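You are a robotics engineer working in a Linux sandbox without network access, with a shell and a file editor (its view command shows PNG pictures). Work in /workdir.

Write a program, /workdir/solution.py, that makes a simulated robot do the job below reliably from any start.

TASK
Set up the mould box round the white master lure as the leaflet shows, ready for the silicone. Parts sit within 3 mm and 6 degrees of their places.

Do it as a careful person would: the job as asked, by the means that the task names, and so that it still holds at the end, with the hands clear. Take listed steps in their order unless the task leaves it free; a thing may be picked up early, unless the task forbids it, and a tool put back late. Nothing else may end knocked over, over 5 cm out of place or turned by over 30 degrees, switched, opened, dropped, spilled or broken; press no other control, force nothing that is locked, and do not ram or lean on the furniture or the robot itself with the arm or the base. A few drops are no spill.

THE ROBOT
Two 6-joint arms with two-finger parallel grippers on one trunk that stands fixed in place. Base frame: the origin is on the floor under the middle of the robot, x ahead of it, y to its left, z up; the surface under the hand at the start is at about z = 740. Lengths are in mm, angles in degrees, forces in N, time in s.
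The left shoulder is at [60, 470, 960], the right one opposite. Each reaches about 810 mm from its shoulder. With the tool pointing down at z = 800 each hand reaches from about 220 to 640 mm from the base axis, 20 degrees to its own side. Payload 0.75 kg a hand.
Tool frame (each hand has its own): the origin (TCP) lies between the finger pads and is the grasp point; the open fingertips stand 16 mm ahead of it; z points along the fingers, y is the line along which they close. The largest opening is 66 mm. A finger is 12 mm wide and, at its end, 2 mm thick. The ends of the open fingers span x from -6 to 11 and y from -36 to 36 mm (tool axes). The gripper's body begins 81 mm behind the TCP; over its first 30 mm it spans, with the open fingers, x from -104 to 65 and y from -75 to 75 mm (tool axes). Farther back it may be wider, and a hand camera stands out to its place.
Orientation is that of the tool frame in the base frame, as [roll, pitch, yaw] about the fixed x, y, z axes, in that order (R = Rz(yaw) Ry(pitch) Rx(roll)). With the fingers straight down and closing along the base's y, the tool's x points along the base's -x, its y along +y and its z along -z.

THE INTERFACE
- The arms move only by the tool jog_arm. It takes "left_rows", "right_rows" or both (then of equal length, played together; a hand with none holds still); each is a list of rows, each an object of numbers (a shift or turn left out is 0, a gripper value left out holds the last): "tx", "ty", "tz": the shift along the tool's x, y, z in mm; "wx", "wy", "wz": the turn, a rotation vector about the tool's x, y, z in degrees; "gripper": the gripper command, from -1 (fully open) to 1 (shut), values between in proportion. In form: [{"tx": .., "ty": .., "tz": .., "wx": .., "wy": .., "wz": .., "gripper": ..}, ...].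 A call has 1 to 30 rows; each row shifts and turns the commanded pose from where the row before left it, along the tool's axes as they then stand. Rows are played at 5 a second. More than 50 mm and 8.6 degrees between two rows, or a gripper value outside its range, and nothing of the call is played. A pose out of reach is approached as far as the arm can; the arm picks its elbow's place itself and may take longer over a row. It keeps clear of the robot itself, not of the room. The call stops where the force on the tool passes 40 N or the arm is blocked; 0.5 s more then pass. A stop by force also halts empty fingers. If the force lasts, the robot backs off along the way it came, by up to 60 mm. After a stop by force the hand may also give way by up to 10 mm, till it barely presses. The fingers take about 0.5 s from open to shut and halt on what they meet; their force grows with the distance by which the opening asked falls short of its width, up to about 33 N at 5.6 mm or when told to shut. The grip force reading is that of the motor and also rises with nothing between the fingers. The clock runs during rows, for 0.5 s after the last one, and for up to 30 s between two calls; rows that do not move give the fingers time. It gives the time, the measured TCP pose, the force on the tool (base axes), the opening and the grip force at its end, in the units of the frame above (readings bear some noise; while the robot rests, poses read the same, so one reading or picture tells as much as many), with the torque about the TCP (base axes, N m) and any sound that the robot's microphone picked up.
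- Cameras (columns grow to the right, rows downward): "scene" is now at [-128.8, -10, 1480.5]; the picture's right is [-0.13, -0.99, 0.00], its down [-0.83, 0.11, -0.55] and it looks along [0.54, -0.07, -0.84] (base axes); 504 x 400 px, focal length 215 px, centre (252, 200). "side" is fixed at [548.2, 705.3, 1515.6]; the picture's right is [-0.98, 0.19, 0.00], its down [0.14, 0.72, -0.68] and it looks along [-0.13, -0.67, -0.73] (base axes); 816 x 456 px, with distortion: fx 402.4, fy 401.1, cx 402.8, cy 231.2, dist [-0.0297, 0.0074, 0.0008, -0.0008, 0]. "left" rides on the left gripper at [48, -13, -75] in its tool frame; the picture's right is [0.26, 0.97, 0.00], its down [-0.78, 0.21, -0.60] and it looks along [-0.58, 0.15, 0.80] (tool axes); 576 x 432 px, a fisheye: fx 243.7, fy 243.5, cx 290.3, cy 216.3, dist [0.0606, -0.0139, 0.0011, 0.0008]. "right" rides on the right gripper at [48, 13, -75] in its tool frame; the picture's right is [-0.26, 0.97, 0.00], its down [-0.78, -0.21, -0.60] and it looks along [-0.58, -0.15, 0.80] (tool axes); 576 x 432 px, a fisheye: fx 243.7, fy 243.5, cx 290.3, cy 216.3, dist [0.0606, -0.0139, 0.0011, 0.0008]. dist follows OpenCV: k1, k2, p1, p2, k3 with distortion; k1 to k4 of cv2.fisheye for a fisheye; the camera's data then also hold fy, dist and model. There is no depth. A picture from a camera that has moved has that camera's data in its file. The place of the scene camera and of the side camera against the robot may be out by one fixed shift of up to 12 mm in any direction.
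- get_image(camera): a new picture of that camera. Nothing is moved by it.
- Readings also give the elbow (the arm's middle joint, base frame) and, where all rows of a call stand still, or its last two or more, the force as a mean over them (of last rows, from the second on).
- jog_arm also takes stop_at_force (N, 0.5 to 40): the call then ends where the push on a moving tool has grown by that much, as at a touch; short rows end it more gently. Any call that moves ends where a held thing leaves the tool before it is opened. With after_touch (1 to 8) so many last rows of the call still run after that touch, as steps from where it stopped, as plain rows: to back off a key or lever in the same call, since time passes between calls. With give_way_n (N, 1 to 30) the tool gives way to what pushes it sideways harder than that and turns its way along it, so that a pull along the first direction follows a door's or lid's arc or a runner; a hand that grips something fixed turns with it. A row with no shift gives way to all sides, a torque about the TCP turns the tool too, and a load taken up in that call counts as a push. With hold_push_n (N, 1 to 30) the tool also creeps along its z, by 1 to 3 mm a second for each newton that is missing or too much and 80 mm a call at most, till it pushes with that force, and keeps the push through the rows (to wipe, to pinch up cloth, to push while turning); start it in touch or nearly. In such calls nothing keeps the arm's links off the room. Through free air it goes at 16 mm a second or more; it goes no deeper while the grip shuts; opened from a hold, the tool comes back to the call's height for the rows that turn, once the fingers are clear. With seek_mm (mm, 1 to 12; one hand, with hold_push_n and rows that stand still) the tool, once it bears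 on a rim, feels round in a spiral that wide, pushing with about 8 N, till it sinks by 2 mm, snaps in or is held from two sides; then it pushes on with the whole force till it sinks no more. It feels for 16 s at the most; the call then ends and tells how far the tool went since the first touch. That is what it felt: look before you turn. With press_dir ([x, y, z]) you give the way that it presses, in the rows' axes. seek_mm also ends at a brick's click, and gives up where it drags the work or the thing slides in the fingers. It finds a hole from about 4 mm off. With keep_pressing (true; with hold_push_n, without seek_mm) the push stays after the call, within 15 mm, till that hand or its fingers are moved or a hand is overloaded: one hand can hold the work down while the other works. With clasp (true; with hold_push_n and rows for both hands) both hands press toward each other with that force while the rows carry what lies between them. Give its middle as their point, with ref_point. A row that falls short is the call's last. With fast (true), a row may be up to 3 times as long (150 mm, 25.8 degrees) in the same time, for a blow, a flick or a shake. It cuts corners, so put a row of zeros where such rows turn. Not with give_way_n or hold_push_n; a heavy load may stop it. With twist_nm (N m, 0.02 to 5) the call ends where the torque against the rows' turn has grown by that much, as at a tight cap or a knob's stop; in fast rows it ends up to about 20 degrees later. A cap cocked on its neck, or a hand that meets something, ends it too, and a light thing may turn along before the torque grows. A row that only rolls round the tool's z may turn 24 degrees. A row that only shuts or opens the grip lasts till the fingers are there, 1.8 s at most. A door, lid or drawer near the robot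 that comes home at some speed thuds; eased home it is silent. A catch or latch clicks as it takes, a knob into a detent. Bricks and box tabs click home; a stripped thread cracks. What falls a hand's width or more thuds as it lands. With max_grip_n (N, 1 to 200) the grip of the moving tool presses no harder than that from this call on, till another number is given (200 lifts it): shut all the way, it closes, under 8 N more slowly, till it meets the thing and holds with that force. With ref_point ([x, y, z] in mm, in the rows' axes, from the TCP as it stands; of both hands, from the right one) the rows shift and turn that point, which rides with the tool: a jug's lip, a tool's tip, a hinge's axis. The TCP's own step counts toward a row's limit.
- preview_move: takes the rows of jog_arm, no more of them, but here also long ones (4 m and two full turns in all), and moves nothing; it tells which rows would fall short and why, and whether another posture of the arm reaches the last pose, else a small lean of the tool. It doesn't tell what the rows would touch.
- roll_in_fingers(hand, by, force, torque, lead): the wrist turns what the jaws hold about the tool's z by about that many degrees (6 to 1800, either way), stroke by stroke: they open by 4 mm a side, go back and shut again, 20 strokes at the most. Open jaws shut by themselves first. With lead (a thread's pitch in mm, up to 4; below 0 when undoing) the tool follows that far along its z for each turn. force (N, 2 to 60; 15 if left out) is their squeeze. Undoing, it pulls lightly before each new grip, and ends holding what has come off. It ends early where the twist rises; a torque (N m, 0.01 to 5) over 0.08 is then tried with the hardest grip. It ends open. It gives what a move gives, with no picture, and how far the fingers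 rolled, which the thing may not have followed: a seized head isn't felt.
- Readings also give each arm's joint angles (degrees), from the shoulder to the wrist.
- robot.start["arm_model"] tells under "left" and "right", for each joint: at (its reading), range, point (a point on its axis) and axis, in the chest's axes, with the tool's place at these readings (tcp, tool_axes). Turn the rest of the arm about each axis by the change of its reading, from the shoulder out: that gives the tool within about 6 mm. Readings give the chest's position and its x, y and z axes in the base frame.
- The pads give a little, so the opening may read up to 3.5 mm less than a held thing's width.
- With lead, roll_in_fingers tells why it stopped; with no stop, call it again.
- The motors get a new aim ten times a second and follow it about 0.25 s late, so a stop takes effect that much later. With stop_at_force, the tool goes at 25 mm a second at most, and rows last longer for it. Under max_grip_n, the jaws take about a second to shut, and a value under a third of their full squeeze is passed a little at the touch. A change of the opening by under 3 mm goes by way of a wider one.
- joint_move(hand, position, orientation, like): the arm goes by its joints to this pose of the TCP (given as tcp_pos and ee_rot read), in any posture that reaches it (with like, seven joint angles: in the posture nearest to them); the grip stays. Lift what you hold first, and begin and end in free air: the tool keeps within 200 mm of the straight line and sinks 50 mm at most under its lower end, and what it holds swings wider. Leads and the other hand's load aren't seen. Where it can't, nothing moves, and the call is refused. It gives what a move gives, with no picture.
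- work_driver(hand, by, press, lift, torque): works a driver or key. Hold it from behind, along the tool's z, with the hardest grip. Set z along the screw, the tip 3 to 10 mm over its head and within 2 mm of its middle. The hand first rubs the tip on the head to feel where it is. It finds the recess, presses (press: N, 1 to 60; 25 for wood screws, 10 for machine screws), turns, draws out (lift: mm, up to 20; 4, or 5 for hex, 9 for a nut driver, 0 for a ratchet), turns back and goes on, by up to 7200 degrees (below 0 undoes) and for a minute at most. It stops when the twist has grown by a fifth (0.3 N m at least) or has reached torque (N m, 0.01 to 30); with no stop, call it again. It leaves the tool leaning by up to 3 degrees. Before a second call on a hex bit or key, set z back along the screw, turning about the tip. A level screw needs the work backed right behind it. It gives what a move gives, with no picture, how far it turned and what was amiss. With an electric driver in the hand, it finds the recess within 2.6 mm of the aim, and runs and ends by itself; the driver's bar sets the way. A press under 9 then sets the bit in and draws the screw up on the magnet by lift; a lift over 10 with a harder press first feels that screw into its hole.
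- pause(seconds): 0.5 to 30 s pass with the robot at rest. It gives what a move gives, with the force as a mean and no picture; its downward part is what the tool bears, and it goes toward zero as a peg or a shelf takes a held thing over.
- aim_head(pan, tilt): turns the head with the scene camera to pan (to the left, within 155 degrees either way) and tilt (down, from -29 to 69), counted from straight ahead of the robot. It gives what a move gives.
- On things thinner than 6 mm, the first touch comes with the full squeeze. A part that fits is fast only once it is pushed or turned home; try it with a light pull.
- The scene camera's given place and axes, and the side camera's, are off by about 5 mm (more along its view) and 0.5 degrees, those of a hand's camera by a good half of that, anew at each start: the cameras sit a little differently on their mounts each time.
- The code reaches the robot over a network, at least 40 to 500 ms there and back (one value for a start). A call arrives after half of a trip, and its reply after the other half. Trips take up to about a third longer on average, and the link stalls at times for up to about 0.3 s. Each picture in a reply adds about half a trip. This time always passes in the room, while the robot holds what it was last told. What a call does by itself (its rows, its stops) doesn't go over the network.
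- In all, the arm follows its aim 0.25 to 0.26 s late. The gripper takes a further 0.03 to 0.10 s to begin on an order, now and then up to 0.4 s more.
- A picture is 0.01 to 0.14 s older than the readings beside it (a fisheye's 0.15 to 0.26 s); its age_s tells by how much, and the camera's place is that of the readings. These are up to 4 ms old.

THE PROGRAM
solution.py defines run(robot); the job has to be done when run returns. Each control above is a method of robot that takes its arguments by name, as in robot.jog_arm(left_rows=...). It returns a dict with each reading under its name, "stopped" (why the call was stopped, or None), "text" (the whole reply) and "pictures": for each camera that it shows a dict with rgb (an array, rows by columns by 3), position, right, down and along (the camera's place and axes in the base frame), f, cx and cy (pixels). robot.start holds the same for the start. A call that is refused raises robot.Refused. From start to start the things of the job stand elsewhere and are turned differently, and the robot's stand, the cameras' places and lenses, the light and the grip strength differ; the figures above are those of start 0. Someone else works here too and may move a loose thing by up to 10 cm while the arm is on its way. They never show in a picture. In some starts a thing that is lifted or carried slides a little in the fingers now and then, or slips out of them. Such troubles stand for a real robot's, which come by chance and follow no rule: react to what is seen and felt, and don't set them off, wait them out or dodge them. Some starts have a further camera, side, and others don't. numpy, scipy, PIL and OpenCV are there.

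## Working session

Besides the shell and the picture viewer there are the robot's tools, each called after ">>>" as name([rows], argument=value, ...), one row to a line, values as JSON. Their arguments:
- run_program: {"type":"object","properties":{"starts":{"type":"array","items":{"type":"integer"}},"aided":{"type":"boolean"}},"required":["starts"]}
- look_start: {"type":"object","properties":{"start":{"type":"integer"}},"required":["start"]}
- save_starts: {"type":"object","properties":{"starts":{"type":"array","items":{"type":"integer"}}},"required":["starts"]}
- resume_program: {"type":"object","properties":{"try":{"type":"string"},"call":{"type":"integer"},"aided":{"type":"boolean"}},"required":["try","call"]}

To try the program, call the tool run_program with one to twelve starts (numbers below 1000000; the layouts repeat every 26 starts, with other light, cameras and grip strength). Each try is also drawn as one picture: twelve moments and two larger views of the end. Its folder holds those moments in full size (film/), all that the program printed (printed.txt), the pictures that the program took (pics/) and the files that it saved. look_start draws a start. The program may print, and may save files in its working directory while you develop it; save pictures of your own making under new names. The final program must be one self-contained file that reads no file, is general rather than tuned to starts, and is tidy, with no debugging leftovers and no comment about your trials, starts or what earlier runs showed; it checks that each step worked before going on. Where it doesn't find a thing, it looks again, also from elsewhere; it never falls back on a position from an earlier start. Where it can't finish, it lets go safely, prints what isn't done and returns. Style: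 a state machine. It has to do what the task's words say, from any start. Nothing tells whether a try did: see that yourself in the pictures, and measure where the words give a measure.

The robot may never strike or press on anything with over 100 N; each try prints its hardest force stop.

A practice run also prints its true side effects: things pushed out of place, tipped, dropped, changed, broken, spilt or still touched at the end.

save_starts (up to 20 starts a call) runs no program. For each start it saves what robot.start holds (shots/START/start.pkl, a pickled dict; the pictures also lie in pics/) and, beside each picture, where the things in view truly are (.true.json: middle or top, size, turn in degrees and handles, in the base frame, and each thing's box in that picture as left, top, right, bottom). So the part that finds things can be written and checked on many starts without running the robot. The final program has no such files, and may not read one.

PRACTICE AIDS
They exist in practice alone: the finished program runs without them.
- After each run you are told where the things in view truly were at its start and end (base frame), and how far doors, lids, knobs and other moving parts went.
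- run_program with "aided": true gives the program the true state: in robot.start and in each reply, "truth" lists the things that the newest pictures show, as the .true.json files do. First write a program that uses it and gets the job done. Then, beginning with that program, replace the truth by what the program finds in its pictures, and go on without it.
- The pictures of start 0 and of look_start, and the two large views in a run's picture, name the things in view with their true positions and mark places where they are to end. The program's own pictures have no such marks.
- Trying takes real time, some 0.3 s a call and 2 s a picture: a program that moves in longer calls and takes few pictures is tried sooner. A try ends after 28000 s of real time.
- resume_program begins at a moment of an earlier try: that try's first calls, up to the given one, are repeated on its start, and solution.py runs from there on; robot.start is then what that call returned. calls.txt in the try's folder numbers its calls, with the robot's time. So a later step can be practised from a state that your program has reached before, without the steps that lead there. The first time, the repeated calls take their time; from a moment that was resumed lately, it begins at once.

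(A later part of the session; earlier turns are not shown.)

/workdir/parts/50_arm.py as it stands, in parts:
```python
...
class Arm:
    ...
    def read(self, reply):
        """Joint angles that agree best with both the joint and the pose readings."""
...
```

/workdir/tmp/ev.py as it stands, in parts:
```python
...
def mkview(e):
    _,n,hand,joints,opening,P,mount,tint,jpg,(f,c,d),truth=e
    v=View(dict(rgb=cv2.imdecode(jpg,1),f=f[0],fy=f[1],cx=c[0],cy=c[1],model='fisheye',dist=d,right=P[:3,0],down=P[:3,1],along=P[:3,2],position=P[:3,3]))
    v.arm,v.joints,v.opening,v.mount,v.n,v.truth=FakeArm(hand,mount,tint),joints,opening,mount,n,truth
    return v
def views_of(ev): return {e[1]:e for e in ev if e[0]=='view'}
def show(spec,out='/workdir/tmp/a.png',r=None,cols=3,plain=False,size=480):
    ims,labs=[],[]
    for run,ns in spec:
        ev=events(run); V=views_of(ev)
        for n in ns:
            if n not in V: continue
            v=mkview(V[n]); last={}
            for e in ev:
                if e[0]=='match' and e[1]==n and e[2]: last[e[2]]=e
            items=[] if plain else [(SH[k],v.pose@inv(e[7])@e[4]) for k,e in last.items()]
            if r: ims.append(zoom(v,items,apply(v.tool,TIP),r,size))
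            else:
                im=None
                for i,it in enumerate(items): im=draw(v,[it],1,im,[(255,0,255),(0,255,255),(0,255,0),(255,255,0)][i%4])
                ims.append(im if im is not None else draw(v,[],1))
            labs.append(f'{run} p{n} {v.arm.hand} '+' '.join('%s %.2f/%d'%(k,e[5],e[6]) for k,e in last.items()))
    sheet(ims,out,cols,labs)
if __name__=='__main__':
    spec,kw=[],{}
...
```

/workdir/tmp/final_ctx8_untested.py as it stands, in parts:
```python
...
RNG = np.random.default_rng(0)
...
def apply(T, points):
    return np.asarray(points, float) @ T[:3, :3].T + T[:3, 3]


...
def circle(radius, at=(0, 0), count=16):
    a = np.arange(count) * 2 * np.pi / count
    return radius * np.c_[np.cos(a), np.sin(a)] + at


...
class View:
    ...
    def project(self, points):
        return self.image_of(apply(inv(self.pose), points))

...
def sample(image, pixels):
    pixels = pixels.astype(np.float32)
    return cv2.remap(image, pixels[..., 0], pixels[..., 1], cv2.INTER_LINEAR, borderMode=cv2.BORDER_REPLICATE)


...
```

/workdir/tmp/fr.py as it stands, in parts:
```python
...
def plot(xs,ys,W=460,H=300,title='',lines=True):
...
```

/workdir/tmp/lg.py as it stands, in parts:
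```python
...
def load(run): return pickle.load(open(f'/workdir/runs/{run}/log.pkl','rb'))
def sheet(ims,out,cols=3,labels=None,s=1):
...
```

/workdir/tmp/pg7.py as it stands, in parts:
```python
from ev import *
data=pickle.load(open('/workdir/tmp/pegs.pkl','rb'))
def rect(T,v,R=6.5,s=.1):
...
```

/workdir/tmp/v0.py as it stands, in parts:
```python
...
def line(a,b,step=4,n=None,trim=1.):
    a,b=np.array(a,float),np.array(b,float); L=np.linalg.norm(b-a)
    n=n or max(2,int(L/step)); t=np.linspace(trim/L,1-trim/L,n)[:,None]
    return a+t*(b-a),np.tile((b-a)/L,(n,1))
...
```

```bash
cd /workdir; cat tmp/ev.py | head -40; cat > tmp/pg8.py <<'E'
from ev import *
data=pickle.load(open('/workdir/tmp/pegs.pkl','rb'))
RS=np.arange(.5,6,.1)
def profile(T,v):
    mids=np.array(list(itertools.product(np.arange(-1.6,1.61,.2),repeat=2)))
    ring=circle(1,count=32)
    P=mids[:,None,None]+RS[:,None,None]*ring
    t=sample(v.tone,v.project(apply(T,np.concatenate([P,np.full(P.shape[:3]+(1,),10.6)],-1))).reshape(len(mids),-1,2)).reshape(len(mids),len(RS),32,3)
    g=np.abs(t[:,4:]-t[:,:-4]).mean(-1)/.4
    rs=RS[2:-2]
    tang=np.abs(np.roll(t,1,2)-np.roll(t,-1,2)).mean(-1)[:,2:-2]/(2*rs[:,None]*2*np.pi/32)
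    inner=(rs<3.8)
    k=((g-tang)[:,inner]*rs[inner,None]).sum((1,2)).argmax()
    return rs,np.median(g[k],1),mids[k]
if __name__=='__main__':
    import matplotlib; matplotlib.use('Agg'); import matplotlib.pyplot as plt
    f,ax=plt.subplots(2,3,figsize=(15,8))
    for d in data:
        b=0 if d[4]<12 else 1 if d[4]<22 else 2 if d[4]<35 else None
        if b is None: continue
        if not d[3] and RNG.uniform()>.25: continue
        rs,p,m=profile(d[2],mkview(d[1])); ax[int(d[3]),b].plot(rs,p,lw=.7)
    for a in ax.flat: a.grid()
    plt.tight_layout(); plt.savefig('/workdir/tmp/a.png',dpi=75)
E
cd tmp; python3 -c "import matplotlib" ; python3 pg8.py
```

```text
"""usage: ev.py RUN p1 p2 ... [z=zoom r=radius]  -> tmp/a.png : logged views with the fits drawn"""
import sys; sys.path.insert(0,'/workdir/tmp')
from lib import *
class FakeArm:
    def __init__(s,hand,mount,tint): s.hand,s.mount,s.tint=hand,mount,tint
    def place_view(s,v): return v
SH={n:k.shape for n,k in KINDS.items()}|LANDMARKS|{'room':ROOM,'leaflet':LEAFLET,'assembly':PLATE}
def events(run): return pickle.load(open(f'/workdir/runs/{run}/ev.pkl','rb'))
def mkview(e):
    _,n,hand,joints,opening,P,mount,tint,jpg,(f,c,d),truth=e
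    v=View(dict(rgb=cv2.imdecode(jpg,1),f=f[0],fy=f[1],cx=c[0],cy=c[1],model='fisheye',dist=d,right=P[:3,0],down=P[:3,1],along=P[:3,2],position=P[:3,3]))
    v.arm,v.joints,v.opening,v.mount,v.n,v.truth=FakeArm(hand,mount,tint),joints,opening,mount,n,truth
    return v
def views_of(ev): return {e[1]:e for e in ev if e[0]=='view'}
def show(spec,out='/workdir/tmp/a.png',r=None,cols=3,plain=False,size=480):
    ims,labs=[],[]
    for run,ns in spec:
        ev=events(run); V=views_of(ev)
        for n in ns:
            if n not in V: continue
            v=mkview(V[n]); last={}
            for e in ev:
                if e[0]=='match' and e[1]==n and e[2]: last[e[2]]=e
            items=[] if plain else [(SH[k],v.pose@inv(e[7])@e[4]) for k,e in last.items()]
            if r: ims.append(zoom(v,items,apply(v.tool,TIP),r,size))
            else:
                im=None
                for i,it in enumerate(items): im=draw(v,[it],1,im,[(255,0,255),(0,255,255),(0,255,0),(255,255,0)][i%4])
                ims.append(im if im is not None else draw(v,[],1))
            labs.append(f'{run} p{n} {v.arm.hand} '+' '.join('%s %.2f/%d'%(k,e[5],e[6]) for k,e in last.items()))
    sheet(ims,out,cols,labs)
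if __name__=='__main__':
    spec,kw=[],{}
    for a in sys.argv[1:]:
        if '=' in a: k,x=a.split('='); kw[k]=eval(x)
        elif 'start' in a: spec.append((a,[]))
        else: spec[-1][1].append(int(a))
    show(spec,**kw)Traceback (most recent call last):
  File "<string>", line 1, in <module>
    import matplotlib
ModuleNotFoundError: No module named 'matplotlib'
Traceback (most recent call last):
  File "/workdir/tmp/pg8.py", line 16, in <module>
    import matplotlib; matplotlib.use('Agg'); import matplotlib.pyplot as plt
    ^^^^^^^^^^^^^^^^^
ModuleNotFoundError: No module named 'matplotlib'
```

```bash
cd /workdir/tmp; python3 - <<'E'
s=open('pg8.py').read()
i=s.index("if __name__")
s=s[:i]+'''if __name__=='__main__':
    ims=[np.full((300,480,3),255,np.uint8) for _ in range(6)]
    for im in ims:
        for r in range(1,6): cv2.line(im,(r*80,0),(r*80,300),(200,200,200))
    for d in data:
        b=0 if d[4]<12 else 1 if d[4]<22 else 2 if d[4]<35 else None
        if b is None: continue
        if not d[3] and RNG.uniform()>.2: continue
        rs,p,m=profile(d[2],mkview(d[1])); cv2.polylines(ims[3*int(d[3])+b],[np.c_[rs*80,295-p*400].astype(np.int32)],False,tuple(RNG.integers(0,200,3).tolist()),1,cv2.LINE_AA)
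    sheet(ims,'/workdir/tmp/a.png',3,['cone<12','cone<22','cone<35','flat<12','flat<22','flat<35'])
'''
open('pg8.py','w').write(s)
E
python3 pg8.py
```

```text
(no output)
```

View /workdir/tmp/a.png

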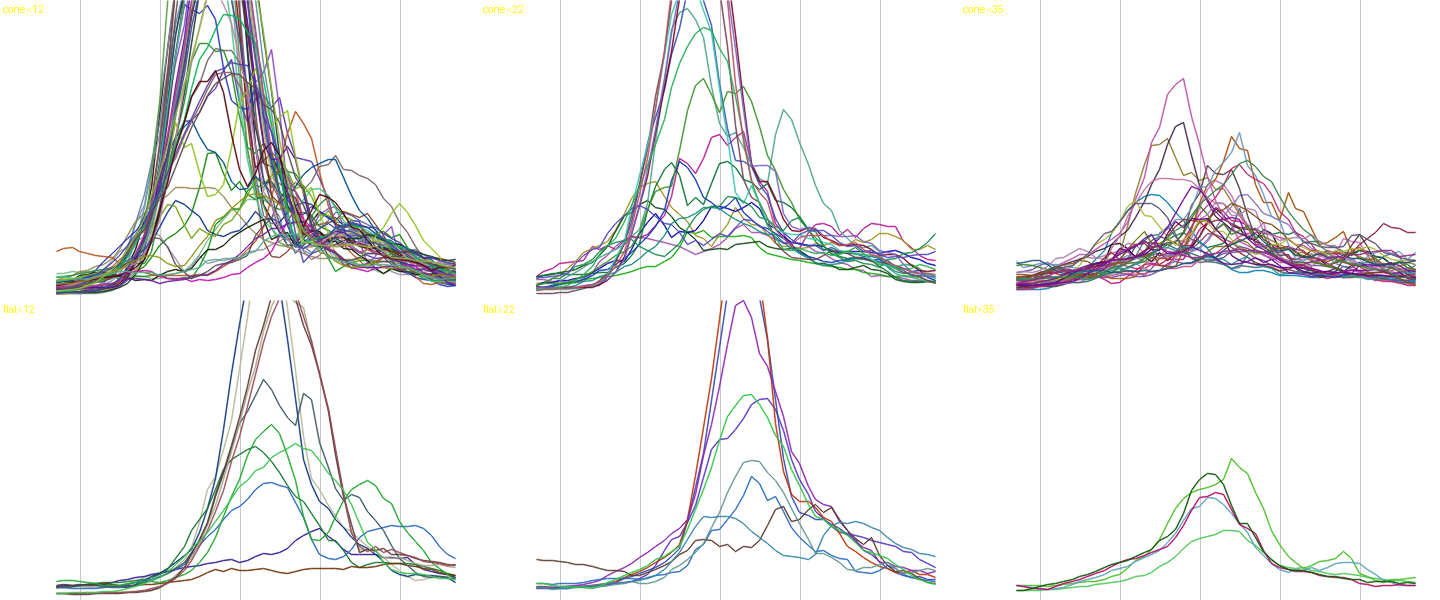

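```bash
cd /workdir/tmp; cat > pg9.py <<'E'
from pg8 import *
out=[]
for d in data:
    if d[4]<25:
        v=mkview(d[1]); rs,p,m=profile(d[2],v); e=v.eye-d[2][:3,3]; out.append((d[0],d[3],d[4],d[5],e[:2]/e[2],p))
pickle.dump((rs,out),open('pegp.pkl','wb'))
E
python3 pg9.py; python3 - <<'E'
import pickle,numpy as np,collections
np.set_printoptions(precision=2,suppress=True,linewidth=200)
rs,out=pickle.load(open('/workdir/tmp/pegp.pkl','rb'))
at=lambda p,r:np.interp(r,rs,p)
for r1,r2,k in ((2.3,3.4,.4),(2.4,3.4,.5),(2.5,3.5,.6),(2.2,3.3,.3)):
    E=np.array([at(o[5],r1)-k*at(o[5],r2) for o in out]); F=np.array([o[1] for o in out]); near=np.array([o[3]<118 for o in out])
    print(r1,r2,k,'flat',np.sort(E[F]),'\n  cone',np.percentile(E[~F&near],[0,2,5,10,25,50]),np.percentile(E[~F&~near],[0,2,5,10,25,50]))
by=collections.defaultdict(list)
for o in out: by[o[0]].append(o)
for r,os in by.items():
    print(r,len(os),'bright',sum(o[5].max()>.45 for o in os), ' '.join('(%d,%d)%.1f'%(*np.degrees(o[4]),o[5].max()) for o in os[::max(1,len(os)//8)]))
E
```

```text
2.3 3.4 0.4 flat [-0.28 -0.28 -0.26 -0.24 -0.23 -0.22 -0.22 -0.14 -0.12 -0.12 -0.1  -0.09 -0.08 -0.07 -0.04 -0.04 -0.01 -0.    0.01  0.03  0.03] 
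  cone [-0.11 -0.08 -0.03 -0.    0.15  0.44] [-0.07 -0.03 -0.02 -0.    0.03  0.1 ]
2.4 3.4 0.5 flat [-0.36 -0.35 -0.32 -0.31 -0.27 -0.27 -0.26 -0.19 -0.15 -0.15 -0.14 -0.11 -0.1  -0.09 -0.05 -0.04 -0.01  0.    0.01  0.02  0.02] 
  cone [-0.13 -0.1  -0.05 -0.02  0.17  0.5 ] [-0.07 -0.05 -0.03 -0.02  0.02  0.08]
2.5 3.5 0.6 flat [-0.35 -0.34 -0.33 -0.33 -0.33 -0.32 -0.31 -0.2  -0.16 -0.16 -0.15 -0.15 -0.13 -0.11 -0.08 -0.04  0.    0.01  0.01  0.02  0.02] 
  cone [-0.15 -0.13 -0.05 -0.02  0.16  0.57] [-0.14 -0.08 -0.05 -0.03  0.01  0.07]
2.2 3.3 0.3 flat [-0.21 -0.21 -0.2  -0.19 -0.16 -0.15 -0.15 -0.1  -0.1  -0.08 -0.07 -0.06 -0.06 -0.02 -0.02 -0.02 -0.02 -0.    0.01  0.03  0.03] 
  cone [-0.06 -0.04 -0.01  0.02  0.15  0.34] [-0.02 -0.01 -0.    0.    0.05  0.14]
015_start1 35 bright 23 (-20,3)0.3 (-2,-2)0.2 (7,-1)1.4 (4,3)1.3 (4,3)1.4 (4,4)1.2 (-1,-2)0.3 (6,0)1.4 (-19,-5)0.1
015_start11 8 bright 8 (5,9)1.0 (5,8)1.0 (5,2)1.2 (4,2)1.2 (4,2)1.2 (4,2)1.2 (4,2)1.2 (4,2)0.6
015_start13 1 bright 1 (-12,22)0.5
015_start16 15 bright 3 (11,-11)0.9 (8,-8)0.4 (-7,-8)0.2 (-12,-12)0.5 (-13,-12)0.5 (15,7)0.4 (19,8)0.3 (14,4)0.4 (-15,-17)0.2 (-19,-10)0.4 (-17,-3)0.2 (-24,-4)0.2 (-26,-4)0.4 (-26,-1)0.2 (-17,-1)0.3
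015_start17 25 bright 16 (-3,-3)0.3 (7,2)1.2 (4,2)1.4 (4,2)1.3 (4,2)1.5 (4,3)1.5 (3,4)1.5 (-18,-4)0.2 (-15,13)0.2
015_start18 30 bright 17 (-10,-7)1.5 (1,-7)0.2 (-1,10)1.2 (-2,-2)0.3 (-3,-10)0.6 (0,-3)0.3 (-1,-10)0.4 (-2,-2)0.3 (-5,-2)0.2 (2,6)1.0
015_start22 58 bright 36 (-8,0)0.6 (8,-4)0.5 (1,-8)0.2 (0,-13)0.6 (0,-12)0.7 (0,-6)0.7 (2,5)0.3 (-2,-4)0.3 (-20,-13)0.1
015_start24 37 bright 18 (7,7)0.4 (-8,12)0.8 (-9,11)0.3 (-9,11)0.4 (-16,18)0.4 (0,17)0.5 (-8,13)0.8 (6,-1)0.6 (-2,-2)0.6 (-19,6)0.4
017_start11 6 bright 2 (-25,-4)0.4 (-26,-3)0.6 (-17,-2)0.5 (-22,-12)0.2 (-17,-15)0.2 (-16,-15)0.2
017_start16 8 bright 4 (8,15)1.1 (8,14)1.0 (8,14)1.0 (5,9)0.6 (-16,-17)0.2 (0,-22)0.2 (-20,-2)0.2 (-18,-5)0.2
017_start3 10 bright 4 (-24,3)0.4 (-22,10)0.3 (-15,6)0.3 (4,6)0.4 (6,9)0.4 (5,9)0.2 (-5,10)1.4 (-5,11)1.3 (-5,10)1.3 (-4,7)0.7
017_start6 13 bright 5 (6,-5)0.7 (-5,-1)0.2 (-10,0)0.2 (-11,0)0.2 (11,3)0.9 (11,3)0.9 (5,6)0.9 (5,6)0.9 (3,3)0.4 (-17,-11)0.2 (-18,8)0.2 (-12,-15)0.1 (-20,-7)0.2
017_start9 13 bright 7 (-14,23)0.4 (5,8)0.6 (6,9)0.8 (6,9)1.0 (2,12)1.2 (1,13)1.2 (1,12)1.1 (2,8)0.6 (-21,4)0.1 (-16,17)0.3 (-10,-20)0.2 (-19,-5)0.2 (-16,-11)0.4
018_start11 7 bright 5 (-14,4)1.0 (-13,3)1.0 (-15,4)1.0 (-10,2)0.6 (-14,-18)0.1 (-6,-22)0.2 (-5,-12)0.7
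018_start16 8 bright 5 (-9,14)1.1 (-9,14)1.1 (-10,14)1.1 (-7,9)0.6 (-14,19)0.5 (-17,16)0.2 (-15,-15)0.1 (-16,-15)0.3
018_start18 17 bright 11 (-2,14)0.5 (4,-10)0.4 (-2,11)1.0 (-2,11)1.0 (-4,-1)0.2 (-6,-1)0.2 (3,5)1.0 (3,3)0.6 (-7,-10)0.7
018_start22 17 bright 8 (-16,16)0.3 (-7,-4)0.5 (1,-9)0.6 (-1,-5)0.2 (-3,-8)0.5 (0,9)1.0 (0,5)0.6 (-24,-3)0.2 (-20,-2)0.2
018_start3 19 bright 9 (-13,-4)0.2 (6,10)0.3 (-6,11)1.2 (1,6)0.8 (1,6)0.9 (1,6)0.9 (2,4)0.7 (-23,-2)0.1 (17,-1)0.3 (-11,11)0.3
018_start44 29 bright 21 (-2,20)0.9 (-3,21)1.0 (-16,-5)0.3 (-8,6)0.4 (4,-11)0.6 (-2,12)1.0 (-1,12)1.0 (-2,-6)0.6 (3,6)0.9 (-19,-11)0.2
018_start6 23 bright 9 (4,-16)0.5 (-1,-5)0.2 (-3,-7)0.2 (-2,-5)0.2 (0,-7)0.4 (0,9)0.8 (0,9)0.8 (-6,-2)0.2 (-10,-1)0.2 (10,3)0.9 (6,2)0.5 (-21,-8)0.2
```

```bash
cd /workdir; cp -r parts tmp/parts_ctx9; grep -h -B3 -A3 "ALIGN" runs/018_*/log.txt | cut -c1-200 | head -70; grep -h -B6 "out of reach" runs/018_*/log.txt | cut -c1-220
```

```text
 273.0 c108   obs p37 [ 1.8  1.8  8.8  0.5 -0.6 -0.1] 0.90/380 hold [-0.3  0.3  0.0  0.3 -0.3  0.4] 1.00/136 1.00/136 o34.3 TRUE [1.9 1.7 7.9] t1
 277.2 c111   judge lure True 1.00/130 [ 1.6  2.3  0.7  0.2 -1.9  0.1] [3.0 1.1] 0.87/500 TRUE [ 1.9  1.7 -0.1] t0
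 288.2 c114   judge lure False 0.97/83 [ 1.7  2.6  0.4  0.7 -1.2 -0.7] [3.6 1.1] 0.92/500 TRUE [ 1.9  1.7 -0.1] t0
 288.2 c114 CHECK lure ALIGN p39 0.97/83 TRUE [ 1.9  1.7 -0.1] t0
 312.0 c125 ALIGN CHECK p40
 312.0 c126   judge lure True 1.00/158 [ 1.0  1.5  0.7  1.4 -1.7 -0.2] [2.2 2.0] 0.88/500 TRUE [ 0.9  1.7 -0.1] t0
 317.5 c129   judge lure True 1.00/87 [ 1.1  2.3  0.1  0.2 -1.3 -0.6] [3.0 0.5] 0.87/500 TRUE [ 0.9  1.7 -0.1] t0
 317.5 c129 CHECK lure ALIGN p42 1.00/87 TRUE [ 0.9  1.7 -0.1] t0
 334.7 c139 ALIGN CHECK p43
 334.7 c140   judge lure True 1.00/137 [ 1.0  0.9  0.6  0.5 -1.5 -0.0] [1.6 1.0] 0.89/500 TRUE [ 0.9  1.7 -0.1] t1
 340.4 c143   judge lure True 1.00/81 [ 0.7  1.8  0.4  0.4 -0.9 -0.3] [2.1 0.8] 0.88/500 TRUE [ 0.9  1.7 -0.1] t1
 340.4 c143 CHECK lure ALIGN p45 1.00/81 TRUE [ 0.9  1.7 -0.1] t1
 357.5 c153 ALIGN CHECK p46
 357.5 c154   judge lure True 1.00/130 [ 1.3 -0.0  0.6 -0.0 -1.3  0.2] [1.6 0.9] 0.88/500 TRUE [ 0.9  0.7 -0.1] t2
 363.0 c157   judge lure True 1.00/87 [ 1.4  0.4  0.2 -0.1 -1.3  0.3] [1.8 0.5] 0.92/500 TRUE [ 0.9  0.7 -0.1] t2
 363.0 c157 CHECK lure CHOOSE p48 1.00/87 TRUE [ 0.9  0.7 -0.1] t2
--
 413.0 c193   obs p58 [ 0.6  2.6  8.0  0.3 -0.4  0.4] 0.91/380 hold [ 1.4  0.1 -2.4  0.3  0.0 -0.3] 0.96/142 0.96/142 o34.9 TRUE [1.1 3.1 6.9] t3
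 418.2 c196   judge lure True 1.00/108 [ 0.7  2.6  0.4  1.1  0.7 -0.2] [2.8 1.1] 0.90/500 TRUE [ 1.1  3.1 -0.1] t2
 425.7 c199   judge lure True 1.00/82 [ 1.1  2.6 -0.0  0.7  0.7  0.0] [2.9 0.4] 0.91/500 TRUE [ 1.1  3.1 -0.1] t2
 425.7 c199 CHECK lure ALIGN p60 1.00/82 TRUE [ 1.1  3.1 -0.1] t2
 440.7 c207    ! jog_arm stopped in row 3 (right hand): the held thing left the tool; the commanded pose is now the measured one right joints allow a turn about the tool's z of: [190.0, -150.0] / stop
 440.7 c207 ALIGN SETBACK the hand was stopped p61
 445.8 c210 RECOVER CHOOSE p61
 468.9 c218 INSPECT CHOOSE p63
 468.9 c218 CHOOSE SETBACK no way was found to move the lure p63
 526.6 c287   judge peg True 0.64/37 [ 0.4  0.0  0.1 -0.1  0.1 -0.0] [0.4 0.2] 0.87/370 TRUE [ 0.2 -0.2  0.0] t0
 526.6 c287 CHECK peg CHOOSE p88 0.64/37 TRUE [ 0.2 -0.2  0.0] t0
 526.6 c287 CHOOSE peg [324.9 376.0 757.9] -> [66.2 19.0] l tilt-5 o24[0 0 2]   cpu 102
 533.3 c290 APPROACH GRASP p89 0.68/46 [325.2 375.8 757.9] [315.0, 377.0, 759.0]
 542.7 c299 GRASP p91 hold [ 0.7  0.2 -0.1  0.2 -0.0  0.1] 0.36/29 0.48/29 o7.8 F 23.8
 551.1 c302   obs p92 [ 1.7 -0.7 43.4 -4.6 -6.0 -0.0] 0.94/456 hold [ 2.1  0.2 -2.3 -0.2  7.7  0.0] 0.51/28 0.52/26 SLID o7.8 TRUE [ 35.4 -12.7   0.0] t0
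 551.1 c302 SEAT SETBACK the place is out of reach p92
--
 452.9 c214     sink  [ 0.3 -1.1  9.4 -0.4 -0.2 -0.0] F [-9.5, 9.2, 5.8]
 452.9 c215   obs p68 [ 0.3 -1.1  9.0 -0.8 -0.3 -0.0] 0.99/151 hold [-1.7  0.3 -0.4 -0.0 -0.5  0.0] 0.33/21 0.48/22 o7.6 TRUE [ 0.2 -1.3  7.0] t178
 455.6 c216     hover [-0.0  0.5 11.8  0.1 -0.0  0.0]
 456.6 c217     sink  [ 0.5 -1.5  8.7 -0.6 -0.2 -0.0] F [-3.2, 2.9, 3.2]
 456.6 c218   obs p69 [-0.0 -0.3 11.2 -4.2 -2.3 -0.0] 0.96/150 hold [-1.3  0.1 -2.6 -0.0  3.5 -0.0] 0.26/20 0.45/21 SLID o7.6 TRUE [ 0.2 -1.3  7.0] t179
 460.8 c220     hover [ 0.4 -0.4 11.5 -0.2 -0.4 -0.0]
 460.8 c220 SEAT SETBACK the place is out of reach p69
```

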